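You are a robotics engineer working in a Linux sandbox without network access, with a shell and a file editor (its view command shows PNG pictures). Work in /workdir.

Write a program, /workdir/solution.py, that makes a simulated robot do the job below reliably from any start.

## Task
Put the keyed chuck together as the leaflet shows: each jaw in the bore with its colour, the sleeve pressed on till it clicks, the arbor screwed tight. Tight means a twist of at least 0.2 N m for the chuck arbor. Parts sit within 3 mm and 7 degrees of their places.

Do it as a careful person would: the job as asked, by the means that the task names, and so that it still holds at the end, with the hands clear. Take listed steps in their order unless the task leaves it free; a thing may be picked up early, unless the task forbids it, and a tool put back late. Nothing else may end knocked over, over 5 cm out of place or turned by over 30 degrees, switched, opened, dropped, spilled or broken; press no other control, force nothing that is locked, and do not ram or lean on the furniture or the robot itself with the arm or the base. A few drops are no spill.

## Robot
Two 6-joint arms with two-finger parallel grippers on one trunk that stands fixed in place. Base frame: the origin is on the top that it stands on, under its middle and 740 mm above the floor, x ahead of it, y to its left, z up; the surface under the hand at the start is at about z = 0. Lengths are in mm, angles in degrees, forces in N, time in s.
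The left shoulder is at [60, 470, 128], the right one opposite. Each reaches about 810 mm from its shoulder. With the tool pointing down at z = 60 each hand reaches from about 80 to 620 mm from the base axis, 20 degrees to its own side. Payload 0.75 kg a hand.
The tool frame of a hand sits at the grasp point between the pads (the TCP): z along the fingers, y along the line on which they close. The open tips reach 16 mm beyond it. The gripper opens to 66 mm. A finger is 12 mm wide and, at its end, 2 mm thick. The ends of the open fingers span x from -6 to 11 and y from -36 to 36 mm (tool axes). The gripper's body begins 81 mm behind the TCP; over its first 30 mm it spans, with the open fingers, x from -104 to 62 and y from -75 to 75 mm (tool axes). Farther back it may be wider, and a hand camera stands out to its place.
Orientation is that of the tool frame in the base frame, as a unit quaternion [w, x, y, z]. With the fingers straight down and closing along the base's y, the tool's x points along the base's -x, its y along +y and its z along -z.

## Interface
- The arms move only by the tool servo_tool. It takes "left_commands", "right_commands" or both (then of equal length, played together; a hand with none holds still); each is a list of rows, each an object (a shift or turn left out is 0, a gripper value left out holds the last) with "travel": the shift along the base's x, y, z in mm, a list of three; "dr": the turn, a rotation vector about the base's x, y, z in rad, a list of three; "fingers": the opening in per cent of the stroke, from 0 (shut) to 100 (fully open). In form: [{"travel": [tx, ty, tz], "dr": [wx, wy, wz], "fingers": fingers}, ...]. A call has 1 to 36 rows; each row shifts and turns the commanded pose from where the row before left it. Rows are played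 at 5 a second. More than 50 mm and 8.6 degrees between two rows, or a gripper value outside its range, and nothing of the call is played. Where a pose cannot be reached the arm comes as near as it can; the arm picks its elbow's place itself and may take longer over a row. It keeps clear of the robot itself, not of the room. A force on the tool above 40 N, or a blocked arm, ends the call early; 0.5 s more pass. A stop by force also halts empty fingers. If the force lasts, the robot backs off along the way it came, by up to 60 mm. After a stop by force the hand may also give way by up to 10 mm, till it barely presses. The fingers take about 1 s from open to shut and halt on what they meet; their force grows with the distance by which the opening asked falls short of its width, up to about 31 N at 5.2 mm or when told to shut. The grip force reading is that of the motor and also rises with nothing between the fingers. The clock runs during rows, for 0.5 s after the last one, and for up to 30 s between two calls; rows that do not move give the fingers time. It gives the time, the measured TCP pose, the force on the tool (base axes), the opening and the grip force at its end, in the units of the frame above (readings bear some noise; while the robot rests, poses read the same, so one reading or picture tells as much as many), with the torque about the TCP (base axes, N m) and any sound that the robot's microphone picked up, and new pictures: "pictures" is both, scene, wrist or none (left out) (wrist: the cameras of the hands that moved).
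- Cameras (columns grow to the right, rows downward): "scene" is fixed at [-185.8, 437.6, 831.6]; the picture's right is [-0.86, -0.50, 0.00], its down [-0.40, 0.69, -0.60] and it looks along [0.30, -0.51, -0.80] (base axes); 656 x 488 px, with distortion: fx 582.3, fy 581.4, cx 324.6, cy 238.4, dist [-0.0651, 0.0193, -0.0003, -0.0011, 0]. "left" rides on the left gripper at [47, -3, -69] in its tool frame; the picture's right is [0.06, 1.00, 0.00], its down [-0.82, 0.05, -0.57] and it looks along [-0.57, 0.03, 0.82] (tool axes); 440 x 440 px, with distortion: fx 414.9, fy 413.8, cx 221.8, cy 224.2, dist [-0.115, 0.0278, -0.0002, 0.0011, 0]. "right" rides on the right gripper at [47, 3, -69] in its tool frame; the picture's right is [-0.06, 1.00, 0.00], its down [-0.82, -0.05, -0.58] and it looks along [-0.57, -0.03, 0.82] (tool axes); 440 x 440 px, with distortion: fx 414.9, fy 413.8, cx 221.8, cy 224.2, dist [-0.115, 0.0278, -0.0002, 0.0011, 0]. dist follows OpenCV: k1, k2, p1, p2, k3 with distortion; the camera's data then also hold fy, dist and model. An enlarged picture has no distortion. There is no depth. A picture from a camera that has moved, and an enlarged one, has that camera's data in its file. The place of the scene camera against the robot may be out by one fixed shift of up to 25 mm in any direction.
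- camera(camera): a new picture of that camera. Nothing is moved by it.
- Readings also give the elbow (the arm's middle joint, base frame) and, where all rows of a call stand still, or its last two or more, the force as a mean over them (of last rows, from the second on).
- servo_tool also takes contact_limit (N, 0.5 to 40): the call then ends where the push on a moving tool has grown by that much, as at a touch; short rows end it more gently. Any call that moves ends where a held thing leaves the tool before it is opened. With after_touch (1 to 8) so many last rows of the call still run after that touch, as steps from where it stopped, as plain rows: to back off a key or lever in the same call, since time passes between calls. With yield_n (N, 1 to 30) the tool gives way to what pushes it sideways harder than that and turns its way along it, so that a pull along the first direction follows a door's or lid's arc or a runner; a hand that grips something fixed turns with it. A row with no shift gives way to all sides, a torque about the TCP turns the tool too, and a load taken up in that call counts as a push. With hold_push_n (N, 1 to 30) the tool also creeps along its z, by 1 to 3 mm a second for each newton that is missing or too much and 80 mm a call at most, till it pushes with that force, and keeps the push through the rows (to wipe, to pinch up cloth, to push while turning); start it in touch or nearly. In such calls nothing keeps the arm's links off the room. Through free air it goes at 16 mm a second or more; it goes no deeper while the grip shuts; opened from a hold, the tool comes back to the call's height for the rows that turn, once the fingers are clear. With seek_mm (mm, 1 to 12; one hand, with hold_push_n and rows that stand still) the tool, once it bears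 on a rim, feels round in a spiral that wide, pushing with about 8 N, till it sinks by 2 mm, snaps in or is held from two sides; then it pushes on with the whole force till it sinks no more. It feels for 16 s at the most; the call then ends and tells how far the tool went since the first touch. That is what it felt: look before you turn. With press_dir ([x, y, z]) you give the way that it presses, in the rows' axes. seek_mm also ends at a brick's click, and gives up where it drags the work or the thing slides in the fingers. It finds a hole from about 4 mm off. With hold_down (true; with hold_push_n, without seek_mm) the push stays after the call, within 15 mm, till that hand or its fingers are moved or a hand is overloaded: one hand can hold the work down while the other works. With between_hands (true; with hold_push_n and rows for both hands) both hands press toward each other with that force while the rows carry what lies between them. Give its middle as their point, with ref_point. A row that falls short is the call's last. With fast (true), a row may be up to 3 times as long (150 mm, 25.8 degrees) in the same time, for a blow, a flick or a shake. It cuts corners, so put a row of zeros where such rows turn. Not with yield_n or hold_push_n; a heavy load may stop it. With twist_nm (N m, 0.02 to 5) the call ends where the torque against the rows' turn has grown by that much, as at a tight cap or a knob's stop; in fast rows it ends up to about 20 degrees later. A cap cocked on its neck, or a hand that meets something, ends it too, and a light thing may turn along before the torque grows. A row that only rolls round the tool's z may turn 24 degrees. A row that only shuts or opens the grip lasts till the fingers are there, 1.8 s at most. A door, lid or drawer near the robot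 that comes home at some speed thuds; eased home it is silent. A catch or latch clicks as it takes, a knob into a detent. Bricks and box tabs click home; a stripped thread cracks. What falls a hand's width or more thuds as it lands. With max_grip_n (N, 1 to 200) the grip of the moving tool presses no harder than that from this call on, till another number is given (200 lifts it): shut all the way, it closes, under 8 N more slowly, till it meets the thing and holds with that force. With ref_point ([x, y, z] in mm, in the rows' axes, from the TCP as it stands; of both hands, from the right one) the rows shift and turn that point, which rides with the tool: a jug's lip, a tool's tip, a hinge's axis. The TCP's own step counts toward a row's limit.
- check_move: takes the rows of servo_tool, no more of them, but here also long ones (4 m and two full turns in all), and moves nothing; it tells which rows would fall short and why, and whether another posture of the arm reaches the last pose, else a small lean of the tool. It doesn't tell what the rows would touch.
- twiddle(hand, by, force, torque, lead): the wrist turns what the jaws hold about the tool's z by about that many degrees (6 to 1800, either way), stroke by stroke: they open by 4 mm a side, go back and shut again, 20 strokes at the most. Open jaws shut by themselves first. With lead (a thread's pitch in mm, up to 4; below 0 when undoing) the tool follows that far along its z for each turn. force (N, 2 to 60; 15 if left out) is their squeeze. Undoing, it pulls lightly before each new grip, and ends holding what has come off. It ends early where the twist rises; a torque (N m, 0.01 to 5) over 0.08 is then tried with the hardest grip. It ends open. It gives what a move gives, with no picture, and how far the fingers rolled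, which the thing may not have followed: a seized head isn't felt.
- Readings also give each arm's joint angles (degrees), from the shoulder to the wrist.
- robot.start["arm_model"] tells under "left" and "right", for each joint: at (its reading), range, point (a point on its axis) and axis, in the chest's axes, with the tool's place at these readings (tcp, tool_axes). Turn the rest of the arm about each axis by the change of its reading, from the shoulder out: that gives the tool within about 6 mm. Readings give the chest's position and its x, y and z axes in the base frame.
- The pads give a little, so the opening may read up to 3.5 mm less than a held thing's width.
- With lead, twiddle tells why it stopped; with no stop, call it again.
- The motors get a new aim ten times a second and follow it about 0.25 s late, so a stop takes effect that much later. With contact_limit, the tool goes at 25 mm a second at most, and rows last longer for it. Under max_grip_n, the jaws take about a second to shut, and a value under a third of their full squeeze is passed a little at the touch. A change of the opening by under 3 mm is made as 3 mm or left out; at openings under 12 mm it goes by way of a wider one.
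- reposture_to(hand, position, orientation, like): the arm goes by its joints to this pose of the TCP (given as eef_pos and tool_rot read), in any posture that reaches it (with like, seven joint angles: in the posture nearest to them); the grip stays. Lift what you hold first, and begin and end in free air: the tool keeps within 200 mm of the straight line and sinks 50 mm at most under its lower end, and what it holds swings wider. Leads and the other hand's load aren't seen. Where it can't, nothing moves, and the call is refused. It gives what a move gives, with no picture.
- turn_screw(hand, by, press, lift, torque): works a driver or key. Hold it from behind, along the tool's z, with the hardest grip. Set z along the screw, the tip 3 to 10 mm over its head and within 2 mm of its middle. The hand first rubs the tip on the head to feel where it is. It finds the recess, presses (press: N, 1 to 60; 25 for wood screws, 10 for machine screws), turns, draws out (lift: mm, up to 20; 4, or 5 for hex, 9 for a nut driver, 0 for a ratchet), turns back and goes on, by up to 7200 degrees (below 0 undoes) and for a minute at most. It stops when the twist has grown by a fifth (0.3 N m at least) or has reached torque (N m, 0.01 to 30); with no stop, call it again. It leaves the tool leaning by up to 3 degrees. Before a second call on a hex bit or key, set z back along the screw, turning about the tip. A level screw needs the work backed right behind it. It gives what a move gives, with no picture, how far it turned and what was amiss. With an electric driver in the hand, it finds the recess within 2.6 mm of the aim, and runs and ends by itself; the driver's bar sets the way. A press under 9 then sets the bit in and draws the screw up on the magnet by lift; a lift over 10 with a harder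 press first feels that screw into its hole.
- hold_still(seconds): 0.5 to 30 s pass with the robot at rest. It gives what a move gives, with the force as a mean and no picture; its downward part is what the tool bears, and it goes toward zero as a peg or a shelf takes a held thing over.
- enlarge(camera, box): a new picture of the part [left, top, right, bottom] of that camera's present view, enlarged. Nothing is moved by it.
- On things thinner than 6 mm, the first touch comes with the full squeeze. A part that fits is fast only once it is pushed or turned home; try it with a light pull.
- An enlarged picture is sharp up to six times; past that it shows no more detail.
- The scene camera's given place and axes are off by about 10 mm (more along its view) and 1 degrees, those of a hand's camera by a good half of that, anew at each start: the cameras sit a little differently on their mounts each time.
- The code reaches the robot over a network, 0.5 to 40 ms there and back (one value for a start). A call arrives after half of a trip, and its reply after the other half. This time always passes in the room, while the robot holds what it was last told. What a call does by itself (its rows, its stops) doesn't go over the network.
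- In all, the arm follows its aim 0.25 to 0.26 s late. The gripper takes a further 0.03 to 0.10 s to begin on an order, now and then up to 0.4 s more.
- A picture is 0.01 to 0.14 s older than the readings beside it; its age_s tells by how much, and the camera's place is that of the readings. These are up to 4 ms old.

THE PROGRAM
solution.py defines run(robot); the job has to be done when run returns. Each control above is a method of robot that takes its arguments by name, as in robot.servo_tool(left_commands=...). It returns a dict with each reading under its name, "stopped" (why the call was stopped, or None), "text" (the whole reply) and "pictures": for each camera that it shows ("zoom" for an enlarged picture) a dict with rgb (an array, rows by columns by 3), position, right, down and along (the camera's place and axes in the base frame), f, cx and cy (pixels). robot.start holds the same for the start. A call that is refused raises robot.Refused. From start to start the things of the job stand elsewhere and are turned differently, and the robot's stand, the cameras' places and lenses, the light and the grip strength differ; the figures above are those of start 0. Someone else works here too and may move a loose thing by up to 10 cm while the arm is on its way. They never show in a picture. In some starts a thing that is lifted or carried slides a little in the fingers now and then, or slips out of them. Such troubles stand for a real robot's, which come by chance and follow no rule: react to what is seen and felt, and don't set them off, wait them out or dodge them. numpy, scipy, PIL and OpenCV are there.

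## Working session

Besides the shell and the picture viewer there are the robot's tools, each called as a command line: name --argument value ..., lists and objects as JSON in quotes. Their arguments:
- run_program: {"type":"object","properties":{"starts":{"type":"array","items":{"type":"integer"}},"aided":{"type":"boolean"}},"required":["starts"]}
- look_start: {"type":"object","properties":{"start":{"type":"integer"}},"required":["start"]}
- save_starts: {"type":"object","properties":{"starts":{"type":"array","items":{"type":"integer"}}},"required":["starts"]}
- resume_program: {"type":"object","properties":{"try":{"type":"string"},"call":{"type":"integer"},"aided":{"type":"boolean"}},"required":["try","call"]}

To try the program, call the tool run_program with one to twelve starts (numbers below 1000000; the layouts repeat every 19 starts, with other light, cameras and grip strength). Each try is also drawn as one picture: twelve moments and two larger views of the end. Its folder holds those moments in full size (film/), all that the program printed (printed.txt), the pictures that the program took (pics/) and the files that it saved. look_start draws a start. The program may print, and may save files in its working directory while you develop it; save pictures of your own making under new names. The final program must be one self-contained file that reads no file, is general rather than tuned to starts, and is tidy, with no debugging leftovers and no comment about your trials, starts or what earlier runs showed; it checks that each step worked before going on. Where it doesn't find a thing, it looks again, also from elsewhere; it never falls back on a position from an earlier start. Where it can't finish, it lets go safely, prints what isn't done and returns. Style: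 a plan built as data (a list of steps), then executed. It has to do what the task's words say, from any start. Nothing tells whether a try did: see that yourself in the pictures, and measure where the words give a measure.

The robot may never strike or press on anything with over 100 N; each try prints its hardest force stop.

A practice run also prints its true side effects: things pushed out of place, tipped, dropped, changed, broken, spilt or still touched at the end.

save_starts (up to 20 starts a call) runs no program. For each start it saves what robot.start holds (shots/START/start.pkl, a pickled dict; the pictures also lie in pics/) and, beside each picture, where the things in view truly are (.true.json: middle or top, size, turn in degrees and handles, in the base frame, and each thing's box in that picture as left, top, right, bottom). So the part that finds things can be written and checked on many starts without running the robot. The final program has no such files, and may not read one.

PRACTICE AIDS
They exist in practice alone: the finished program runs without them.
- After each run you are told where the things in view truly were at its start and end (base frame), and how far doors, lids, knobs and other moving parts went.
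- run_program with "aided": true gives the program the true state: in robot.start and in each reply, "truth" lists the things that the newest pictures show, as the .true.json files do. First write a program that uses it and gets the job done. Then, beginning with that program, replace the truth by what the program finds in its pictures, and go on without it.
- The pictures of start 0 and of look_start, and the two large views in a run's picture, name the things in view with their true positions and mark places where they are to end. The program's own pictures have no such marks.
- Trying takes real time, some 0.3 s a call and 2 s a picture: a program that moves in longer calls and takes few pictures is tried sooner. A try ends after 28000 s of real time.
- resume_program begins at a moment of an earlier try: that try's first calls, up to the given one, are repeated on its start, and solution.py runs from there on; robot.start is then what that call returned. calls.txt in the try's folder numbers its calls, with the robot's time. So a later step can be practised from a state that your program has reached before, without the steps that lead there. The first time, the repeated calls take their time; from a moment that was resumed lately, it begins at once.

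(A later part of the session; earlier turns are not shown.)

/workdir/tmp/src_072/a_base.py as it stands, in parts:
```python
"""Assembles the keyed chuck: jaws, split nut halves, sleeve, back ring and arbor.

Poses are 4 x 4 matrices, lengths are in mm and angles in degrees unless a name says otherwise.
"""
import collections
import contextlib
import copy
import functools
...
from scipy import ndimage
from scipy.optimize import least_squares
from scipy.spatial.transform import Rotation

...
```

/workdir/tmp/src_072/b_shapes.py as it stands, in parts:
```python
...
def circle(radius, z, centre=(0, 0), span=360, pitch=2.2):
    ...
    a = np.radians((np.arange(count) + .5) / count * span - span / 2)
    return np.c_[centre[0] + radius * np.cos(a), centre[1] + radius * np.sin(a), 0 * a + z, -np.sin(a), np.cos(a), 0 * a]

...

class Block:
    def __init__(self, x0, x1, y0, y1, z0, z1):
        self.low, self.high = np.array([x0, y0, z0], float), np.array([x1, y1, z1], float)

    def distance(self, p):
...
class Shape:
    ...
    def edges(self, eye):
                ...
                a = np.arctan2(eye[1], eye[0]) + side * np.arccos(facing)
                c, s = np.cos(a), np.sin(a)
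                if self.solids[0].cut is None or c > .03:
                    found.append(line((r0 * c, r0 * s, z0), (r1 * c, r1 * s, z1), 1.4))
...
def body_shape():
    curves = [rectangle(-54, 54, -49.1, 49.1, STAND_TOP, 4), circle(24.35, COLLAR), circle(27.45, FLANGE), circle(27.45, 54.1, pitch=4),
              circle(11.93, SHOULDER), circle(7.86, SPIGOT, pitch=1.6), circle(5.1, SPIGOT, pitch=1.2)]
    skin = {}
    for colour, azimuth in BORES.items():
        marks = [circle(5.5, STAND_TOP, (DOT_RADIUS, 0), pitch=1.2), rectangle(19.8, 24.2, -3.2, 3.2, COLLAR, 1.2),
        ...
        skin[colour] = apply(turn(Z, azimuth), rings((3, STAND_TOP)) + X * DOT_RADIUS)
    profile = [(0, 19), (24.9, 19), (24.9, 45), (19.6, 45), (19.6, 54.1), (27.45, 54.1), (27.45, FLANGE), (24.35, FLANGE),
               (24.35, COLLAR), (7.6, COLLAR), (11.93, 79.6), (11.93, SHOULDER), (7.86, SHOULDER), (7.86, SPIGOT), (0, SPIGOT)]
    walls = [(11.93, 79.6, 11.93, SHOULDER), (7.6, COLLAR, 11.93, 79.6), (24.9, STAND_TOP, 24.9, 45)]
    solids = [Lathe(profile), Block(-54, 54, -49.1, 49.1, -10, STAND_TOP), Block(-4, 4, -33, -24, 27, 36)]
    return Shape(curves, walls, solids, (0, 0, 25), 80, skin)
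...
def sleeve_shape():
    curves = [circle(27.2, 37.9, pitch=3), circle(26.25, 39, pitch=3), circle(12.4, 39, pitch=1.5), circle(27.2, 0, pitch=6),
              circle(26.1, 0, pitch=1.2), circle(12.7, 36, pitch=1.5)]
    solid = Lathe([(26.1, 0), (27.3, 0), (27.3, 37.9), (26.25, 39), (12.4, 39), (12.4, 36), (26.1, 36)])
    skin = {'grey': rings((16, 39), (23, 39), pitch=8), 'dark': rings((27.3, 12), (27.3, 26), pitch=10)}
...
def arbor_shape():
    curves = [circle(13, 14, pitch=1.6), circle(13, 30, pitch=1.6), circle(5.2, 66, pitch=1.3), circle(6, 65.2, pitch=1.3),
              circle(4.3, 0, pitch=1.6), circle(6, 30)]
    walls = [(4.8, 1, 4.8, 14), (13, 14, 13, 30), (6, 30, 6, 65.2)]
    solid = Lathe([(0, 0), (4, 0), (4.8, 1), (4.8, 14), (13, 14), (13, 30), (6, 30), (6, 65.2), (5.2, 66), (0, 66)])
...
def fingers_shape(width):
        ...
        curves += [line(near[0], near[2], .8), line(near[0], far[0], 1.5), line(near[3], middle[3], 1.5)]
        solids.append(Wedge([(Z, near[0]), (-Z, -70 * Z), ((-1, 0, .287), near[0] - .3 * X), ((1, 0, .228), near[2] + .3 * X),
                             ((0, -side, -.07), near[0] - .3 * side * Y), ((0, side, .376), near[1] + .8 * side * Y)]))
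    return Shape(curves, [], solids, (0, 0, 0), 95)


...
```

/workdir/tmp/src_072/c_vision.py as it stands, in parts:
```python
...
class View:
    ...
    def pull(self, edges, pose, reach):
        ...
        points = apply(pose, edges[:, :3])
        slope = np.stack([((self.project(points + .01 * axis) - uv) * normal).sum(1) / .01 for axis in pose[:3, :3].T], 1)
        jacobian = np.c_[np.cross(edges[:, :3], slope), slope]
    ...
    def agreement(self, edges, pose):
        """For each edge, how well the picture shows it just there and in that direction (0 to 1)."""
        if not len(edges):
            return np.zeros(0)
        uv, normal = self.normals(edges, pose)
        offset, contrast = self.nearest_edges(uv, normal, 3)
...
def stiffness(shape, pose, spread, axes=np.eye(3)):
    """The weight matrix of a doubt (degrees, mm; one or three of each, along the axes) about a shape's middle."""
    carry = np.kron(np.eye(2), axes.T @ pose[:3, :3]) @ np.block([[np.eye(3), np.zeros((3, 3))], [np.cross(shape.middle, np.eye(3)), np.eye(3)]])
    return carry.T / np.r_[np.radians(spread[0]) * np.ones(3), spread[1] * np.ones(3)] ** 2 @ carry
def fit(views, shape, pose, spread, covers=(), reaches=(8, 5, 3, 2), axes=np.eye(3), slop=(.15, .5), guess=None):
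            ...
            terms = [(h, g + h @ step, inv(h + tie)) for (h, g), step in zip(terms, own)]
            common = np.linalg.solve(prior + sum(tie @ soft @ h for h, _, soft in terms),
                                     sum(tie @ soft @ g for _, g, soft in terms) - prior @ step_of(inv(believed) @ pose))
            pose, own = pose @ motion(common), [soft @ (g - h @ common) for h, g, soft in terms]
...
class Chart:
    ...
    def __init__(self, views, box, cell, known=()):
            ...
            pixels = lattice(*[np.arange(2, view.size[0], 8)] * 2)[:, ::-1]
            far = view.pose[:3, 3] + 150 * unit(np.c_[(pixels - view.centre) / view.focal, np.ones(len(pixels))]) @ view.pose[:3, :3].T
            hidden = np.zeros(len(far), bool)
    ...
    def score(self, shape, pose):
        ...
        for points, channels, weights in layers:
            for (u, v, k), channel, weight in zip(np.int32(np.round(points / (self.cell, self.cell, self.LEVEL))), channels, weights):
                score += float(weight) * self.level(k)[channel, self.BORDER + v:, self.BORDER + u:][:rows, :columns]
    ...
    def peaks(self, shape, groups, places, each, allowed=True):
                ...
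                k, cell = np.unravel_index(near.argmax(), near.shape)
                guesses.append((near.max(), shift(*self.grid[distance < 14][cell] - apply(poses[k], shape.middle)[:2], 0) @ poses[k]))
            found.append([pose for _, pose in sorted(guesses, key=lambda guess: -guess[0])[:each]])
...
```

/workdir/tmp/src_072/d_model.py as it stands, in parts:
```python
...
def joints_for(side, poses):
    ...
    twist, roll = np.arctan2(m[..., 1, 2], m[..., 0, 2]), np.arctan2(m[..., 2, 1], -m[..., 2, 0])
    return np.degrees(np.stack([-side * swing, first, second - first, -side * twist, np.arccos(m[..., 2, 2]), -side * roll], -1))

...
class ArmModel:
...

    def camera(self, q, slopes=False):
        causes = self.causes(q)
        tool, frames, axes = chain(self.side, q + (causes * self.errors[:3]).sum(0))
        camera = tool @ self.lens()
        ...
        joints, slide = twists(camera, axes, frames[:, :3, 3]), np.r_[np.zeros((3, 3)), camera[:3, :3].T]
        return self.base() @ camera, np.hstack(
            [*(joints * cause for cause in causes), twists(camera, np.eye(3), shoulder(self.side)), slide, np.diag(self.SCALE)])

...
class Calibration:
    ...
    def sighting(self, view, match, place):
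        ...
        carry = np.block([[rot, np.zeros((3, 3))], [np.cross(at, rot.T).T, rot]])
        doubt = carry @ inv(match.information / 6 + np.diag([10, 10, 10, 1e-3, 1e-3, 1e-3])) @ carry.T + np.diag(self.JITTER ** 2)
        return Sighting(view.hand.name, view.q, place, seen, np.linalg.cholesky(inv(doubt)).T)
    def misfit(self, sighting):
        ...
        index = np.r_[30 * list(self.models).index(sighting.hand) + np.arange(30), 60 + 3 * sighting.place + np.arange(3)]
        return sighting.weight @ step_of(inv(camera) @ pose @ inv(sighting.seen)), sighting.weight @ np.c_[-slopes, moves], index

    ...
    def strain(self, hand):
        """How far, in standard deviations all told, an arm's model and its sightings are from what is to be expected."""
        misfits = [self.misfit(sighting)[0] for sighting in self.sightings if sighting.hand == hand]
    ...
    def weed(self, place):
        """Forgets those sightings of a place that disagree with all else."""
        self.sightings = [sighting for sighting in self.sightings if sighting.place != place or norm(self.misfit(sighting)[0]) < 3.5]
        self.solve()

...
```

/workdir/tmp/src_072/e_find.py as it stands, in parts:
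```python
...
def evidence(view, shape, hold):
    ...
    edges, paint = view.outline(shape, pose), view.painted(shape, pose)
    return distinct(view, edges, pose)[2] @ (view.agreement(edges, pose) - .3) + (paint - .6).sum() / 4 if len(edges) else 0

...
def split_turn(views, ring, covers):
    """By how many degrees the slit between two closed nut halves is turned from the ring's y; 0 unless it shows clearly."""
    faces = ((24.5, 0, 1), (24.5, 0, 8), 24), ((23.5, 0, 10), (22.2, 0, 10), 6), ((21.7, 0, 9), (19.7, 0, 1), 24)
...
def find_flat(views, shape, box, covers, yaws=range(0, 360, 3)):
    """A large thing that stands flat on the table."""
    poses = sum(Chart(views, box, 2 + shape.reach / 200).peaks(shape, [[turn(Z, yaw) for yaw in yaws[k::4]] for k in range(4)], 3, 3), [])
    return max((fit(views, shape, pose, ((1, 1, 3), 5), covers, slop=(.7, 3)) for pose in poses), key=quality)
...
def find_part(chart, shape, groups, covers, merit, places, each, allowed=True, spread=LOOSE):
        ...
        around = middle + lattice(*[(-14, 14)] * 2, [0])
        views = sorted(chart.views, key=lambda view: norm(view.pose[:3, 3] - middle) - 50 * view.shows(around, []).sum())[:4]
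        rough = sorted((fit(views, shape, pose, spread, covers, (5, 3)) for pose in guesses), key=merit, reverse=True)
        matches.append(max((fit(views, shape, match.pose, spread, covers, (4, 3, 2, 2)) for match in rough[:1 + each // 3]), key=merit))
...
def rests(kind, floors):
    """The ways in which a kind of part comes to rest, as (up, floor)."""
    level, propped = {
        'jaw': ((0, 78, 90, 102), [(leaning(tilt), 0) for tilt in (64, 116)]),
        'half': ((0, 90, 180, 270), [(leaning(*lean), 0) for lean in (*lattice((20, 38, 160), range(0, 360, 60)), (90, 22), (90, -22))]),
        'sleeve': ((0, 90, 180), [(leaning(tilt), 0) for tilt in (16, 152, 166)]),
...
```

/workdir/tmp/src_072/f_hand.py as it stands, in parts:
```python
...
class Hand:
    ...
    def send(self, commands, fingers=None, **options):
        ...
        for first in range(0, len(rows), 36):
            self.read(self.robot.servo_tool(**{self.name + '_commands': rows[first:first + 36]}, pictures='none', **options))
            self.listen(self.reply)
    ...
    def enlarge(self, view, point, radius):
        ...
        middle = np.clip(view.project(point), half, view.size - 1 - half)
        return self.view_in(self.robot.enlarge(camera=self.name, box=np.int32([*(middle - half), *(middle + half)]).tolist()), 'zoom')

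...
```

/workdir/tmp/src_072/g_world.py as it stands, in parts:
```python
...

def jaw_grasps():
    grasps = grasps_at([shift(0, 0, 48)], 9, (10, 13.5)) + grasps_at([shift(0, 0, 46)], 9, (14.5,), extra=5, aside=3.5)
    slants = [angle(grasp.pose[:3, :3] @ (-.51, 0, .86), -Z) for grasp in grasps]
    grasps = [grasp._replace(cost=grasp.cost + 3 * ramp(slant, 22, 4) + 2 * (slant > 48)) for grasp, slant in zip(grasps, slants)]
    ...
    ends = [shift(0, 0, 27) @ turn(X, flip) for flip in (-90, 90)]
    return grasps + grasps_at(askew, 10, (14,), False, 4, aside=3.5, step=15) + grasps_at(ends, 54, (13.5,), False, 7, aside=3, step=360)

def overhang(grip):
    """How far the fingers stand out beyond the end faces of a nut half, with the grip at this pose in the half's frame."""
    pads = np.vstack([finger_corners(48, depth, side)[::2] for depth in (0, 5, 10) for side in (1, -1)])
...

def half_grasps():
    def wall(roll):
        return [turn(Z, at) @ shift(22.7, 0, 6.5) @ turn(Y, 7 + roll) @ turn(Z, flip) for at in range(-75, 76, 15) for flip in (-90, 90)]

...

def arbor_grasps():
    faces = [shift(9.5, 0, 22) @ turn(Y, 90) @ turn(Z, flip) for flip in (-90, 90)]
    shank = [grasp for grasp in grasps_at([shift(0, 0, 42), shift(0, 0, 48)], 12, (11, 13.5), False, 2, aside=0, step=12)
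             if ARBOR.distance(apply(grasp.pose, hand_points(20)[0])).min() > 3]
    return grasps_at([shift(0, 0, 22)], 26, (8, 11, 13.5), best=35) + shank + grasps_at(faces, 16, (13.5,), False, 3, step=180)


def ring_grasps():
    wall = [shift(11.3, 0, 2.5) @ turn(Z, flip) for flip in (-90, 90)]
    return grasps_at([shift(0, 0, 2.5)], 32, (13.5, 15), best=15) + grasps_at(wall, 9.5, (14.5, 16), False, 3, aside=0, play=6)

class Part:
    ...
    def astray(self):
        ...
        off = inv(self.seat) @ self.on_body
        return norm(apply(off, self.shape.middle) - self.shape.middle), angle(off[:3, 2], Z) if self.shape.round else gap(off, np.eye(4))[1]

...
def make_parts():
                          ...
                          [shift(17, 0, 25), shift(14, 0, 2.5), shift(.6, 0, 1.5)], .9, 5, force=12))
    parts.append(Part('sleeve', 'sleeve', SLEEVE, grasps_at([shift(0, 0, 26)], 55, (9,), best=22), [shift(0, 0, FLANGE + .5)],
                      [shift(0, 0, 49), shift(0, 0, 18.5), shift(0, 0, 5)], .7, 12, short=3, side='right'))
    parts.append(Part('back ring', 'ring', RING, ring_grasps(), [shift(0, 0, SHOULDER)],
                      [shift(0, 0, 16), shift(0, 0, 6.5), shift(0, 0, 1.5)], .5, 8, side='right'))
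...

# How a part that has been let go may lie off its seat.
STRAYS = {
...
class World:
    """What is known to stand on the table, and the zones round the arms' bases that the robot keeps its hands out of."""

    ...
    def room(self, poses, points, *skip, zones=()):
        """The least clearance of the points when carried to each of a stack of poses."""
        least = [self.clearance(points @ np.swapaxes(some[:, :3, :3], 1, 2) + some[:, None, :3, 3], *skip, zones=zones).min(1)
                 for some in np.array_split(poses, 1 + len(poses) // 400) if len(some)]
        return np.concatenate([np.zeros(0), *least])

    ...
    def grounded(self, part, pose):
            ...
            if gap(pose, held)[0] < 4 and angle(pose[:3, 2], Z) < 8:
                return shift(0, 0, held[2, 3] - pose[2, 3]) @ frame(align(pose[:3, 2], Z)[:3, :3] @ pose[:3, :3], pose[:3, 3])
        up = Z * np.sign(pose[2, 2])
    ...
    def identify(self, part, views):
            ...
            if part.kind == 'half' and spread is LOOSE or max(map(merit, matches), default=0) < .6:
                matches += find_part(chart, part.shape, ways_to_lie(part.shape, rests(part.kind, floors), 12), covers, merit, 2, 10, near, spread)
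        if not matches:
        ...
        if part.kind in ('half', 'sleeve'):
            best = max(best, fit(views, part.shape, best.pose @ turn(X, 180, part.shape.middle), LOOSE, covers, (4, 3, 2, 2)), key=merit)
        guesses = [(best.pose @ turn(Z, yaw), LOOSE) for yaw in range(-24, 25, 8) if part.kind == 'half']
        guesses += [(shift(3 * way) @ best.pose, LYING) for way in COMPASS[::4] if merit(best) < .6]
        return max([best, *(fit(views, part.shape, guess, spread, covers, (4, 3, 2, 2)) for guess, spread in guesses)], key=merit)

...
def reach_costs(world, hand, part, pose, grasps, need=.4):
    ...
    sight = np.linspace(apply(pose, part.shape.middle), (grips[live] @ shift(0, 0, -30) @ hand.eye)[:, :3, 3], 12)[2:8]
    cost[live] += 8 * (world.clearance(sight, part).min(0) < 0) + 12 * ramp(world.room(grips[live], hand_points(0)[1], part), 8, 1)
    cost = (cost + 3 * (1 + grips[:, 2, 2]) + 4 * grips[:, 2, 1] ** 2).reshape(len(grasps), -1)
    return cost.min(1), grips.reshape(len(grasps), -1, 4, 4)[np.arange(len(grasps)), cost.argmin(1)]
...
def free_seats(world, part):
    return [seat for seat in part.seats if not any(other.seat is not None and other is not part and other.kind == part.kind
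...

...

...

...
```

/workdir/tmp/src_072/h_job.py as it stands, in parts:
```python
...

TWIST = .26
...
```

```bash
cd /workdir; cat > tidy1.py <<'E'
from ed import *
a,b,c,d,e,f,g,h='a_base.py b_shapes.py c_vision.py d_model.py e_find.py f_hand.py g_world.py h_job.py'.split()
sub(a,'from scipy.optimize import least_squares\n','')
sub(a,'''sleeve, back ring and arbor.

''','''sleeve, back ring and arbor.

Everything is found by laying the edges of known shapes on the hand cameras' pictures. Each sight of the chuck body
also refines a model of the arms' errors. The job is the list PLAN at the end of this file; every step checks its
outcome, and after a mishap the work goes on from what is seen.

''')
sub(b,'''    return np.c_[centre[0] + radius * np.cos(a), centre[1] + radius * np.sin(a), 0 * a + z, -np.sin(a), np.cos(a), 0 * a]''',
'''    c, s = np.cos(a), np.sin(a)
    return np.c_[centre[0] + radius * c, centre[1] + radius * s, 0 * a + z, -s, c, 0 * a]''')
between(b,'    curves = [rectangle(-54, 54','    skin = {}','''    curves = [rectangle(-54, 54, -49.1, 49.1, STAND_TOP, 4), circle(24.35, COLLAR), circle(27.45, FLANGE),
              circle(27.45, 54.1, pitch=4), circle(11.93, SHOULDER), circle(7.86, SPIGOT, pitch=1.6),
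              circle(5.1, SPIGOT, pitch=1.2)]
''')
between(b,'    profile = [(0, 19)','    walls = [(11.93','''    profile = [(0, 19), (24.9, 19), (24.9, 45), (19.6, 45), (19.6, 54.1), (27.45, 54.1), (27.45, FLANGE),
               (24.35, FLANGE), (24.35, COLLAR), (7.6, COLLAR), (11.93, 79.6), (11.93, SHOULDER), (7.86, SHOULDER),
               (7.86, SPIGOT), (0, SPIGOT)]
''')
between(b,'    curves = [circle(27.2, 37.9','    solid = Lathe([(26.1','''    curves = [circle(27.2, 37.9, pitch=3), circle(26.25, 39, pitch=3), circle(12.4, 39, pitch=1.5),
              circle(27.2, 0, pitch=6), circle(26.1, 0, pitch=1.2), circle(12.7, 36, pitch=1.5)]
''')
between(b,'    curves = [circle(13, 14','    walls = [(4.8','''    curves = [circle(13, 14, pitch=1.6), circle(13, 30, pitch=1.6), circle(5.2, 66, pitch=1.3),
              circle(6, 65.2, pitch=1.3), circle(4.3, 0, pitch=1.6), circle(6, 30)]
''')
between(b,'        solids.append(Wedge([(Z, near[0])','    return Shape(curves, [], solids, (0, 0, 0), 95)','''        solids.append(Wedge([(Z, near[0]), (-Z, -70 * Z),
                             ((-1, 0, .287), near[0] - .3 * X), ((1, 0, .228), near[2] + .3 * X),
                             ((0, -side, -.07), near[0] - .3 * side * Y), ((0, side, .376), near[1] + .8 * side * Y)]))
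''')
sub(b,'''class Block:
''','''class Block:
    """A box along the axes."""

''')
sub(c,'''        slope = np.stack([((self.project(points + .01 * axis) - uv) * normal).sum(1) / .01 for axis in pose[:3, :3].T], 1)''',
'''        moved = [self.project(points + .01 * axis) - uv for axis in pose[:3, :3].T]
        slope = np.stack([(move * normal).sum(1) / .01 for move in moved], 1)''')
sub(c,'''    carry = np.kron(np.eye(2), axes.T @ pose[:3, :3]) @ np.block([[np.eye(3), np.zeros((3, 3))], [np.cross(shape.middle, np.eye(3)), np.eye(3)]])''',
'''    to_middle = np.block([[np.eye(3), np.zeros((3, 3))], [np.cross(shape.middle, np.eye(3)), np.eye(3)]])
    carry = np.kron(np.eye(2), axes.T @ pose[:3, :3]) @ to_middle''')
sub(c,'''            common = np.linalg.solve(prior + sum(tie @ soft @ h for h, _, soft in terms),
                                     sum(tie @ soft @ g for _, g, soft in terms) - prior @ step_of(inv(believed) @ pose))''',
'''            push = sum(tie @ soft @ g for _, g, soft in terms) - prior @ step_of(inv(believed) @ pose)
            common = np.linalg.solve(prior + sum(tie @ soft @ h for h, _, soft in terms), push)''')
sub(c,'''            far = view.pose[:3, 3] + 150 * unit(np.c_[(pixels - view.centre) / view.focal, np.ones(len(pixels))]) @ view.pose[:3, :3].T''',
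'''            far = apply(view.pose, 150 * unit(np.c_[(pixels - view.centre) / view.focal, np.ones(len(pixels))]))''')
sub(c,'''            for (u, v, k), channel, weight in zip(np.int32(np.round(points / (self.cell, self.cell, self.LEVEL))), channels, weights):''',
'''            cells = np.int32(np.round(points / (self.cell, self.cell, self.LEVEL)))
            for (u, v, k), channel, weight in zip(cells, channels, weights):''')
sub(c,'''                guesses.append((near.max(), shift(*self.grid[distance < 14][cell] - apply(poses[k], shape.middle)[:2], 0) @ poses[k]))''',
'''                offset = self.grid[distance < 14][cell] - apply(poses[k], shape.middle)[:2]
                guesses.append((near.max(), shift(*offset, 0) @ poses[k]))''')
sub(d,'''    return np.degrees(np.stack([-side * swing, first, second - first, -side * twist, np.arccos(m[..., 2, 2]), -side * roll], -1))''',
'''    angles = [-side * swing, first, second - first, -side * twist, np.arccos(m[..., 2, 2]), -side * roll]
    return np.degrees(np.stack(angles, -1))''')
sub(d,'''        return self.base() @ camera, np.hstack(
            [*(joints * cause for cause in causes), twists(camera, np.eye(3), shoulder(self.side)), slide, np.diag(self.SCALE)])''',
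'''        tilt = twists(camera, np.eye(3), shoulder(self.side))
        return self.base() @ camera, np.hstack([*(joints * cause for cause in causes), tilt, slide, np.diag(self.SCALE)])'''.replace("np.hstack([*(joints * cause for cause in causes), tilt, slide, np.diag(self.SCALE)])","np.hstack([*(joints * causes[:, None]), tilt, slide, np.diag(self.SCALE)])"))
sub(d,'''    def camera(self, q, slopes=False):
''','''    def camera(self, q, slopes=False):
        """The camera's pose and, if asked for, its steps per unit of each of the 30 numbers."""
''')
sub(d,'''        doubt = carry @ inv(match.information / 6 + np.diag([10, 10, 10, 1e-3, 1e-3, 1e-3])) @ carry.T + np.diag(self.JITTER ** 2)''',
'''        information = match.information / 6 + np.diag([10, 10, 10, 1e-3, 1e-3, 1e-3])
        doubt = carry @ inv(information) @ carry.T + np.diag(self.JITTER ** 2)''')
sub(d,'''        return sighting.weight @ step_of(inv(camera) @ pose @ inv(sighting.seen)), sighting.weight @ np.c_[-slopes, moves], index''',
'''        error = step_of(inv(camera) @ pose @ inv(sighting.seen))
        return sighting.weight @ error, sighting.weight @ np.c_[-slopes, moves], index''')
sub(d,"How far, in standard deviations all told, an arm's model and its sightings are from what is to be expected.","How far, in standard deviations all told, an arm's model and sightings are from what is to be expected.")
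sub(d,'''        self.sightings = [sighting for sighting in self.sightings if sighting.place != place or norm(self.misfit(sighting)[0]) < 3.5]''',
'''        self.sightings = [sighting for sighting in self.sightings
                          if sighting.place != place or norm(self.misfit(sighting)[0]) < 3.5]''')
sub(e,'''    return distinct(view, edges, pose)[2] @ (view.agreement(edges, pose) - .3) + (paint - .6).sum() / 4 if len(edges) else 0''',
'''    if not len(edges):
        return 0
    return distinct(view, edges, pose)[2] @ (view.agreement(edges, pose) - .3) + (paint - .6).sum() / 4''')
sub(e,'''    poses = sum(Chart(views, box, 2 + shape.reach / 200).peaks(shape, [[turn(Z, yaw) for yaw in yaws[k::4]] for k in range(4)], 3, 3), [])''',
'''    groups = [[turn(Z, yaw) for yaw in yaws[k::4]] for k in range(4)]
    poses = sum(Chart(views, box, 2 + shape.reach / 200).peaks(shape, groups, 3, 3), [])''')
sub(e,'''        views = sorted(chart.views, key=lambda view: norm(view.pose[:3, 3] - middle) - 50 * view.shows(around, []).sum())[:4]''',
'''        views = sorted(chart.views,
                       key=lambda view: norm(view.pose[:3, 3] - middle) - 50 * view.shows(around, []).sum())[:4]''')
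sub(e,"By how many degrees the slit between two closed nut halves is turned from the ring's y; 0 unless it shows clearly.","By how many degrees the slit between the closed nut halves is turned from the ring's y; 0 if it hardly shows.")
sub(e,'''    level, propped = {''','''    half_leans = (*lattice((20, 38, 160), range(0, 360, 60)), (90, 22), (90, -22))
    level, propped = {''')
sub(e,"for lean in (*lattice((20, 38, 160), range(0, 360, 60)), (90, 22), (90, -22))]),","for lean in half_leans]),")
sub(f,'''            self.read(self.robot.servo_tool(**{self.name + '_commands': rows[first:first + 36]}, pictures='none', **options))''',
'''            batch = {self.name + '_commands': rows[first:first + 36]}
            self.read(self.robot.servo_tool(**batch, pictures='none', **options))''')
sub(f,'''        return self.view_in(self.robot.enlarge(camera=self.name, box=np.int32([*(middle - half), *(middle + half)]).tolist()), 'zoom')''',
'''        box = np.int32([*(middle - half), *(middle + half)]).tolist()
        return self.view_in(self.robot.enlarge(camera=self.name, box=box), 'zoom')''')
sub(g,'''    return grasps + grasps_at(askew, 10, (14,), False, 4, aside=3.5, step=15) + grasps_at(ends, 54, (13.5,), False, 7, aside=3, step=360)''',
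'''    return (grasps + grasps_at(askew, 10, (14,), False, 4, aside=3.5, step=15)
            + grasps_at(ends, 54, (13.5,), False, 7, aside=3, step=360))''')
sub(g,'''def jaw_grasps():
''','''def jaw_grasps():
    """By the cap for fitting; else anywhere across the jaw, or by its two ends."""
''')
sub(g,'''def half_grasps():
''','''def half_grasps():
    """Across the diameter for fitting; else by the flat faces or by the wall."""
''')
sub(g,'''def arbor_grasps():
''','''def arbor_grasps():
    """Across the head for fitting; else by the shank or by the faces of the head."""
''')
sub(g,'''def ring_grasps():
''','''def ring_grasps():
    """Across the diameter for fitting; else by the wall."""
''')
sub(g,'''    shank = [grasp for grasp in grasps_at([shift(0, 0, 42), shift(0, 0, 48)], 12, (11, 13.5), False, 2, aside=0, step=12)
             if ARBOR''','''    shank = grasps_at([shift(0, 0, 42), shift(0, 0, 48)], 12, (11, 13.5), False, 2, aside=0, step=12)
    shank = [grasp for grasp in shank if ARBOR''')
sub(g,'''    return grasps_at([shift(0, 0, 22)], 26, (8, 11, 13.5), best=35) + shank + grasps_at(faces, 16, (13.5,), False, 3, step=180)''',
'''    return (grasps_at([shift(0, 0, 22)], 26, (8, 11, 13.5), best=35) + shank
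            + grasps_at(faces, 16, (13.5,), False, 3, step=180))''')
sub(g,'''    return grasps_at([shift(0, 0, 2.5)], 32, (13.5, 15), best=15) + grasps_at(wall, 9.5, (14.5, 16), False, 3, aside=0, play=6)''',
'''    return (grasps_at([shift(0, 0, 2.5)], 32, (13.5, 15), best=15)
            + grasps_at(wall, 9.5, (14.5, 16), False, 3, aside=0, play=6))''')
sub(g,'''        return norm(apply(off, self.shape.middle) - self.shape.middle), angle(off[:3, 2], Z) if self.shape.round else gap(off, np.eye(4))[1]''',
'''        degrees = angle(off[:3, 2], Z) if self.shape.round else gap(off, np.eye(4))[1]
        return norm(apply(off, self.shape.middle) - self.shape.middle), degrees''')
between(g,"    parts.append(Part('sleeve'","    parts.append(Part('back ring'",'''    sleeve_grasps = grasps_at([shift(0, 0, 26)], 55, (9,), best=22)
    parts.append(Part('sleeve', 'sleeve', SLEEVE, sleeve_grasps, [shift(0, 0, FLANGE + .5)],
                      [shift(0, 0, 49), shift(0, 0, 18.5), shift(0, 0, 5)], .7, 12, short=3, side='right'))
''')
between(g,"        least = [self.clearance(points @","        return np.concatenate([np.zeros(0), *least])",'''        carried = (points @ np.swapaxes(some[:, :3, :3], 1, 2) + some[:, None, :3, 3]
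                   for some in np.array_split(poses, 1 + len(poses) // 400) if len(some))
        least = [self.clearance(stack, *skip, zones=zones).min(1) for stack in carried]
''')
sub(g,'''                return shift(0, 0, held[2, 3] - pose[2, 3]) @ frame(align(pose[:3, 2], Z)[:3, :3] @ pose[:3, :3], pose[:3, 3])''',
'''                return frame(align(pose[:3, 2], Z)[:3, :3] @ pose[:3, :3], (*pose[:2, 3], held[2, 3]))''')
sub(g,'''                matches += find_part(chart, part.shape, ways_to_lie(part.shape, rests(part.kind, floors), 12), covers, merit, 2, 10, near, spread)''',
'''                ways = ways_to_lie(part.shape, rests(part.kind, floors), 12)
                matches += find_part(chart, part.shape, ways, covers, merit, 2, 10, near, spread)''')
sub(g,'''            best = max(best, fit(views, part.shape, best.pose @ turn(X, 180, part.shape.middle), LOOSE, covers, (4, 3, 2, 2)), key=merit)''',
'''            flipped = best.pose @ turn(X, 180, part.shape.middle)
            best = max(best, fit(views, part.shape, flipped, LOOSE, covers, (4, 3, 2, 2)), key=merit)''')
sub(g,'''        return max([best, *(fit(views, part.shape, guess, spread, covers, (4, 3, 2, 2)) for guess, spread in guesses)], key=merit)''',
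'''        rivals = [fit(views, part.shape, guess, spread, covers, (4, 3, 2, 2)) for guess, spread in guesses]
        return max([best, *rivals], key=merit)''')
sub(g,'''    cost[live] += 8 * (world.clearance(sight, part).min(0) < 0) + 12 * ramp(world.room(grips[live], hand_points(0)[1], part), 8, 1)''',
'''    cost[live] += 8 * (world.clearance(sight, part).min(0) < 0)
    cost[live] += 12 * ramp(world.room(grips[live], hand_points(0)[1], part), 8, 1)''')
between(g,"    return [seat for seat in part.seats if not any","\n\ndef seat_costs",'''    taken = [other.seat for other in world.parts if other.seat is not None and other is not part and other.kind == part.kind]
    return [seat for seat in part.seats if not any(np.allclose(other, seat) for other in taken)]
''')
sub(g,'''        poses = (np.array([world.body @ seat @ offset @ spin for seat, spin in options])[None] @ holds).reshape(-1, 4, 4)
        live = np.flatnonzero(cost < NEVER / 9)
        cost[live] += pose_costs(world, hand, poses[live] @ shift(0, 0, -back), (width + extra,), part, *twin, need=need) / 2''',
'''        places = np.array([world.body @ seat @ offset @ spin for seat, spin in options])
        poses, live = (places[None] @ holds).reshape(-1, 4, 4), np.flatnonzero(cost < NEVER / 9)
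        backed = poses[live] @ shift(0, 0, -back)
        cost[live] += pose_costs(world, hand, backed, (width + extra,), part, *twin, need=need) / 2''')
sub(g,'''            cost += min((seat_costs(world, hand, half, grasps)[0] + [grasp.cost for grasp in grasps]).min() + 12 * (name != half.side)''',
'''            cost += min((seat_costs(world, hand, half, grasps)[0] + own).min() + 12 * (name != half.side)''')
sub(g,'''    for yaw in (0, 15, -15, 30''','''    own = [grasp.cost for grasp in grasps]
    for yaw in (0, 15, -15, 30''')
between(g,"        moves = [Move(cost + grasp.cost, hand, grasp, grip, [])","        move = min(moves",'''        reach = {hand: reach_costs(world, hand, part, part.pose, part.grasps, need) for hand in hands}
        moves = [Move(cost + grasp.cost, hand, grasp, grip, [])
                 for hand in hands for grasp, cost, grip in zip(part.grasps, *reach[hand])]
''')
sub(g,'''            value = np.minimum(value, (reach + np.tile(own, len(takers)) + (reach + value[:, None]).min(0)).min(1) + detour)''',
'''            onward = (reach + value[:, None]).min(0)
            value = np.minimum(value, (reach + np.tile(own, len(takers)) + onward).min(1) + detour)''')
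between(g,"        cost = (pose_costs(world, hand, poses, widths, *skip, need=.2)","        cost[np.abs(leans) > 40]",'''        cost = pose_costs(world, hand, poses, widths, *skip, need=.2) + 5 * (1 + poses[:, 2, 2])
        cost += pose_costs(world, hand, poses @ shift(0, 0, -25), widths[:1], *skip, need=.2) / 2
        cost, parked = cost.reshape(len(leans), -1), hand.side * hand.pose[1, 3] > 370
''')
sub(g,"+ extra + (hand.side * hand.pose[1, 3] > 370)","+ extra + parked")
sub(g,'''        return np.where(allowed, world.load_room(hand, poses, width), -NEVER), np.r_[0, np.cumsum(np.abs(np.diff(path, axis=0)).max(1))]''',
'''        gone = np.r_[0, np.cumsum(np.abs(np.diff(path, axis=0)).max(1))]
        return np.where(allowed, world.load_room(hand, poses, width), -NEVER), gone''')
sub(g,'''        return clear[-1] > -NEVER and (clear >= np.minimum(berth, np.minimum(first + gone / 2, last + (gone[-1] - gone) / 2))).all()''',
'''        needed = np.minimum(berth, np.minimum(first + gone / 2, last + (gone[-1] - gone) / 2))
        return clear[-1] > -NEVER and (clear >= needed).all()''')
sub(g,'''    for berth, back, via in itertools.product((12, 6), (False, True), ([], [inner], [outer], [outer, inner], [inner, outer])):''',
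'''    vias = [], [inner], [outer], [outer, inner], [inner, outer]
    for berth, back, via in itertools.product((12, 6), (False, True), vias):''')
between(g,"    cameras = np.array([shift(target)","    poses = cameras @ inv(hand.eye)",'''    turns = np.array([turn(Z, azimuth) @ turn(Y, lean) @ turn(Z, roll - azimuth - 90) for lean in (0, 12, 24, 36, 48)
                      for azimuth in range(0, 360 if lean else 1, 30) for roll in range(0, 360, 30)])
    cameras = shift(target) @ turns @ DOWN @ shift(0, 0, -distance)
''')
sub(g,"The pose of the grip that lays its part down in a wished pose, or else right side up, or else as nearly flat as it can.","The pose of the grip that lays its part down as wished, or else right side up, or else as flat as it can.")
sub(g,"What is known to stand on the table, and the zones round the arms' bases that the robot keeps its hands out of.","What is known to stand on the table, and the zones round the arms' bases that the hands are kept out of.")
sub(g,"How far the fingers stand out beyond the end faces of a nut half, with the grip at this pose in the half's frame.","How far the fingers stand out beyond the end faces of a nut half, for a grip given in the half's frame.")
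sub(g,"A free pose of the grip that shows the target from about this tilt, and from another side than `unlike`; or None.","A free pose of the grip that shows the target from about this tilt and not as `unlike` do; or None.")
sub(h,'''class Job:
''','''class Job:
    """The steps of the plan and what they are made of. `done` names the steps that hold at present."""

''')
sub(h,'''STRETCHES = {'left': (135, 245), 'middle': (135, 0), 'right': (135, -245), 'far left': (350, 390), 'far right': (350, -390)}''',
'''STRETCHES = {'left': (135, 245), 'middle': (135, 0), 'right': (135, -245),
             'far left': (350, 390), 'far right': (350, -390)}''')
sub(h,"TWIST = .26\n","TWIST = .26  # N m at which the arbor counts as tight\n\n# The middles of the stretches of table that are searched, and the spots about a middle from which the hand looks.\n")
sub(h,'''            if missed <= len(hands) / 4 and self.place == place and all(calibration.strain(hand.name) < strain for hand in hands):''',
'''            agreed = all(calibration.strain(hand.name) < strain for hand in hands)
            if agreed and missed <= len(hands) / 4 and self.place == place:''')
sub(h,'''        board = find_flat(self.overviews(hand.name), shape, (0, 280, *sorted(hand.side * np.array([80, 360]))), [(BODY, self.world.body)])''',
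'''        box = (0, 280, *sorted(hand.side * np.array([80, 360])))
        board = find_flat(self.overviews(hand.name), shape, box, [(BODY, self.world.body)])''')
sub(h,'''            match = fit([view], shape, view.slide(shape, calibration.pose(place), 20, scales=np.arange(.96, 1.041, .01)), (1.5, 5))''',
'''            guess = view.slide(shape, calibration.pose(place), 20, scales=np.arange(.96, 1.041, .01))
            match = fit([view], shape, guess, (1.5, 5))''')
sub(h,'''        if match is None or match.share < (.45 if match.count > 60 else .6) or match.count < 35 or angle(match.pose[:3, 2], Z) > 12:
            return None''','''        if (match is None or match.count < 35 or match.share < (.45 if match.count > 60 else .6)
                or angle(match.pose[:3, 2], Z) > 12):
            return None''')
sub(h,'''            options.append((distance - min(len(view.outline(BODY, world.body, self.body_covers(view, world.body))) / 40, 6), k))''',
'''            shown = len(view.outline(BODY, world.body, self.body_covers(view, world.body)))
            options.append((distance - min(shown / 40, 6), k))''')
sub(h,'''        for known, floors, places, least in (([*world.fixed.values(), (BODY, world.body)], (0, 9), 4, .52), ([], FLOORS, 12, .27)):
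            chart = Chart(views, box, 1.7, known)
            allowed = world.clearance(np.dstack([chart.grid, np.full(chart.grid.shape[:2], 25)]), JAW_BOARD, SLEEVE_BOARD, *world.parts) > 4''',
'''        fixtures = [*world.fixed.values(), (BODY, world.body)]
        for known, floors, places, least in ((fixtures, (0, 9), 4, .52), ([], FLOORS, 12, .27)):
            chart = Chart(views, box, 1.7, known)
            cells = np.dstack([chart.grid, np.full(chart.grid.shape[:2], 25)])
            allowed = world.clearance(cells, JAW_BOARD, SLEEVE_BOARD, *world.parts) > 4''')
sub(h,'''                matches = find_part(chart, part.shape, ways_to_lie(part.shape, rests(part.kind, floors), 15), covers, merit, places, 7, allowed)''',
'''                ways = ways_to_lie(part.shape, rests(part.kind, floors), 15)
                matches = find_part(chart, part.shape, ways, covers, merit, places, 7, allowed)''')
sub(h,'''        for stretch in (None, *sorted(STRETCHES, key=lambda name: norm(np.subtract(STRETCHES[name], (135, part.last_y))))):''',
'''        stretches = sorted(STRETCHES, key=lambda name: norm(np.subtract(STRETCHES[name], (135, part.last_y))))
        for stretch in (None, *stretches):''')
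sub(h,'''        planned = None
        for attempt, nudge in enumerate([*3 * [(0, 0)], (1, 0), (-.5, .9), (-.5, -.9), (-1.4, 0), (.7, -1.2), (.7, 1.2)]):''',
'''        planned, nudges = None, 3 * [(0, 0)] + [(1, 0), (-.5, .9), (-.5, -.9), (-1.4, 0), (.7, -1.2), (.7, 1.2)]
        for attempt, nudge in enumerate(nudges):''')
sub(h,'''            match = max(matches, key=lambda match: quality(match) - (part.kind == 'half') * gap(match.pose, part.pose)[1] / 250)''',
'''            turn_cost = (part.kind == 'half') / 250
            match = max(matches, key=lambda match: quality(match) - turn_cost * gap(match.pose, part.pose)[1])''')
sub(h,'''        distance, degrees = {'jaw': (2.5, 7), 'half': (9, 20), 'sleeve': (11, 6), 'ring': (1.8, 5), 'arbor': (10, 7)}[part.kind]''',
'''        distance, degrees = LEEWAY[part.kind]''')
sub(g,'''# How a part that has been let go may lie off its seat.''','''# How far from its seat a part may be when it has just been put on, in mm and degrees; later steps bring it home.
LEEWAY = {'jaw': (2.5, 7), 'half': (9, 20), 'sleeve': (11, 6), 'ring': (1.8, 5), 'arbor': (10, 7)}

# How a part that has been let go may lie off its seat.''')
sub(h,'''            if pressed == 2 or part.kind not in ('jaw', 'ring') or part.astray()[1] > 12 or norm((inv(part.seat) @ part.on_body)[:2, 3]) > 3:''',
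'''            in_line = part.astray()[1] <= 12 and norm((inv(part.seat) @ part.on_body)[:2, 3]) <= 3
            if pressed == 2 or part.kind not in ('jaw', 'ring') or not in_line:''')
sub(h,'''            if not hand.play([hand.joints(goal)], touching=True, push=(push * way, TIP * Z)) or 'snap' in self.sounds[heard:]:''',
'''            whole = hand.play([hand.joints(goal)], touching=True, push=(push * way, TIP * Z))
            if not whole or 'snap' in self.sounds[heard:]:''')
sub(h,'''    *(Step(name, Job.install, [name]) for name in ('red jaw', 'yellow jaw', 'blue jaw', 'first nut half', 'second nut half')),
''','''    Step('red jaw', Job.install, ['red jaw']),
    Step('yellow jaw', Job.install, ['yellow jaw']),
    Step('blue jaw', Job.install, ['blue jaw']),
    Step('first nut half', Job.install, ['first nut half']),
    Step('second nut half', Job.install, ['second nut half']),
''')
sub(h,'''    *(Step(name, Job.install, [name], 'click of the sleeve') for name in ('back ring', 'arbor')),
''','''    Step('back ring', Job.install, ['back ring'], 'click of the sleeve'),
    Step('arbor', Job.install, ['arbor'], 'click of the sleeve'),
''')
sub(h,"Step = collections.namedtuple(","# When a step goes wrong, the one that it relies on is checked again.\nStep = collections.namedtuple(")
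for x,y in (("Grips the arbor, turns it along the poses and goes back open; returns whether it resisted, and the turns made.","Grips the arbor, turns it along the poses and goes back open; returns whether it resisted, and the turns."),
("Brings the held part to a pose in the body's frame and looks; returns the body's pose as it shows from there.","Brings the held part to a pose in the body's frame; returns the body's pose as it shows from there."),
("Pushes on the top of a part on the chuck with both fingertips, ever harder, till it snaps or the force is reached.","Pushes on a part on the chuck with both fingertips, ever harder, till it snaps or the force is reached."),
("Moves the held part along a line in short steps, pushing where it is held up; tells whether it got through.","Moves the held part along a line in short steps, pushing where it is held up; tells if it got through."),
("Brings the held part onto its seat. If it shifts in the fingers on the way, it is drawn back and presented anew.","Brings the held part onto its seat; if it shifts in the fingers, it is drawn back and presented anew."),
("Learns the arms' errors from looks at the body by these hands in turn, all over again if the looks do not agree.","Learns the arms' errors from looks at the body by these hands in turn, anew if the looks do not agree."),
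("Makes sure of the body from near a pose given in its frame; tells whether it stands where it was thought to.","Looks at the body from near a pose given in its frame; tells whether it stands where it was thought to."),
("Turns the nut by up to `sweep` and returns that turn, or just closes the fingers to its width, aslant by `offset`.","Turns the nut by up to `sweep` and returns that turn, or just closes the fingers on it, aslant by `offset`.")): sub(h,x,y)
sub(h,"    job, mishaps = Job(robot), (Trouble, robot.Refused, ValueError, LookupError, TypeError)\n","""    # A picture that shows nothing of use may leave a search with no result, which counts as a mishap, too.
    mishaps = Trouble, robot.Refused, ValueError, LookupError, TypeError, cv2.error
    job = Job(robot)
""")
E
python tidy1.py && python wrap.py x | tail -n 12; python build.py; python unused.py; diff <(cat tmp/src_072/[a-h]_*.py) lib.py | grep -c '^>' ; wc lib.py
```

```text
        match = fit(views, shape, pose, ((.01, .01, 2), (6, 6, 1.5)), covers,
                    guess=views[0].slide(shape, pose, 36, covers))
        self.world.fixed.update({name: (shape, self.calibration.pose(place))
                                 for name, (shape, place) in self.boards.items()})
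        hand = next((hand for hand in self.nearest_hands(part, middle[1])
                     if viewpoint(world, hand, middle, 165, 12) is not None), None)
        hand, grips = best_orbit(world, self.hands, world.body @ centre, 12.5, (STROKE, 52),
                                 world.halves(), sweeps, bias)
                match = fit([hand.look()], ARBOR, axis @ shift(0, 0, height), (.3, (2, 2, .7)), world.things(arbor),
                            slop=(.01, .05))
-----

unused local forget level 606
unused local forget level 607
[('body_shape', 15), ('jaw_shape', 6), ('arbor_shape', 7), ('fingers_shape', 8), ('make_parts', 16), ('run', 9), ('__init__', 7), ('edges', 9), ('__init__', 6), ('project', 8), ('__init__', 16), ('level', 11), ('sighting', 6), ('solve', 15), ('view_in', 6), ('__init__', 6), ('look_at', 7)]
262
  2514  16536 131110 lib.py
```

```bash
cd /workdir; cat tmp/src_072/[a-h]_*.py > tmp/lib_old.py; python - <<'E'
import ast
old=ast.parse(open('tmp/lib_old.py').read());new=open('lib.py').read();N={ast.unparse(n) for n in ast.walk(ast.parse(new)) if isinstance(n,ast.Assign)}
for n in ast.walk(old):
    if isinstance(n,ast.Assign) and isinstance(n.targets[0],ast.Tuple) and isinstance(n.value,ast.Tuple) and ast.unparse(n) not in N: print(ast.unparse(n)[:170])
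E
cat > an91.py <<'E'
from off import *
import hashlib
def H(*a): print(*[hashlib.md5(np.round(np.array(x,float),4).tobytes()).hexdigest()[:6] if np.ndim(x) else x for x in a])
job=offline('072_start137/ck_203.pkl');w=job.world;hs=job.hands
h=hs['left'];H(*h.model.camera(h.q,True));job.calibration.solve();H(h.model.errors)
lib.choose_nut_seats(w,hs);H(w.halves()[0].seats)
for n in('first nut half','arbor','sleeve','back ring'):
    p=w.part(n);m=lib.best_move(w,hs.values(),p);H(round(m.cost,4),m.grip,w.grounded(p,p.pose));m=lib.easiest_move(w,hs.values(),p);H(round(m.cost,4),m.grip)
    v=lib.viewpoint(w,m.hand,p.middle(),165,24);H(v,lib.route(w,m.hand,v))
H(lib.best_orbit(w,hs,w.body@shift(0,0,120),9,(38,26),[],[(-s,600/s) for s in range(40,171,10)])[1])
views=[]
for n in (78,79):
    d=load(f'runs/072_start137/v{n:03d}.pkl');v=lib.View(d['pic'],d['pose']);v.covers=[(lib.fingers_shape(d['width']),d['grip'])];views.append(v)
p=w.part('first nut half');m=w.identify(p,views);H(m.pose,round(m.share,4))
job.find_leaflet();H(w.fixed['leaflet'][1])
E
python an91.py | grep -v '^\[' > tmp/n.txt; cp lib.py tmp/lib_new.py; cp tmp/lib_old.py lib.py; python an91.py | grep -v '^\[' > tmp/o.txt; cp tmp/lib_new.py lib.py; diff tmp/o.txt tmp/n.txt && echo same; wc -l tmp/n.txt
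```

```text
spans, cost = (np.repeat([(grasp.opening, grasp.width) for grasp in grasps], len(spun), 0), np.full(len(grips), NEVER))
job, mishaps = (Job(robot), (Trouble, robot.Refused, ValueError, LookupError, TypeError))
self.gripping, self.propped = (reply[self.name + '_grip_force'] > 2.5, reply[self.name + '_contact_force'][2] > 11)
ground, air = (rings((1, 3), (14, 3), (26, 3), (36, 3), pitch=9), rings((20, 26), (40, 26), (60, 26), (100, 190), pitch=14))
near, floors = (norm(chart.grid - middle[:2], axis=2) < 22, FLOORS[:2 + (norm((middle - self.body[:3, 3])[:2]) < 90)])
self.world, self.calibration, self.place, self.boards, self.overview, self.done = (World(), None, None, {}, {}, set())
world, calibration, covers, match = (self.world, self.calibration, functools.partial(self.body_covers, view), None)
box, views = ((x - 205, x + 205, y - 205, y + 205), self.sweep(hand, [(x + dx, y + hand.side * dy) for dx, dy in spots], 170))
ray, rise = (apply(match.pose, part.shape.middle) - view.pose[:3, 3], apply(match.pose, part.shape.middle)[2] - part.middle()[2])
hold, found = (fit_hold(view, part.shape, hand.first_hold, hand.hold), find_hold(view, part.shape, hand.hold, hand.grasp.site))
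same
18 tmp/n.txt
```

```bash
cd /workdir; python build.py x; cp solution.py tmp/solution_v2.py; cp -r src tmp/src_v2; python -c "import ast;ast.parse(open('solution.py').read())"; grep -n "open(\|pickle\|/workdir" solution.py
```

```text
(no output)
```

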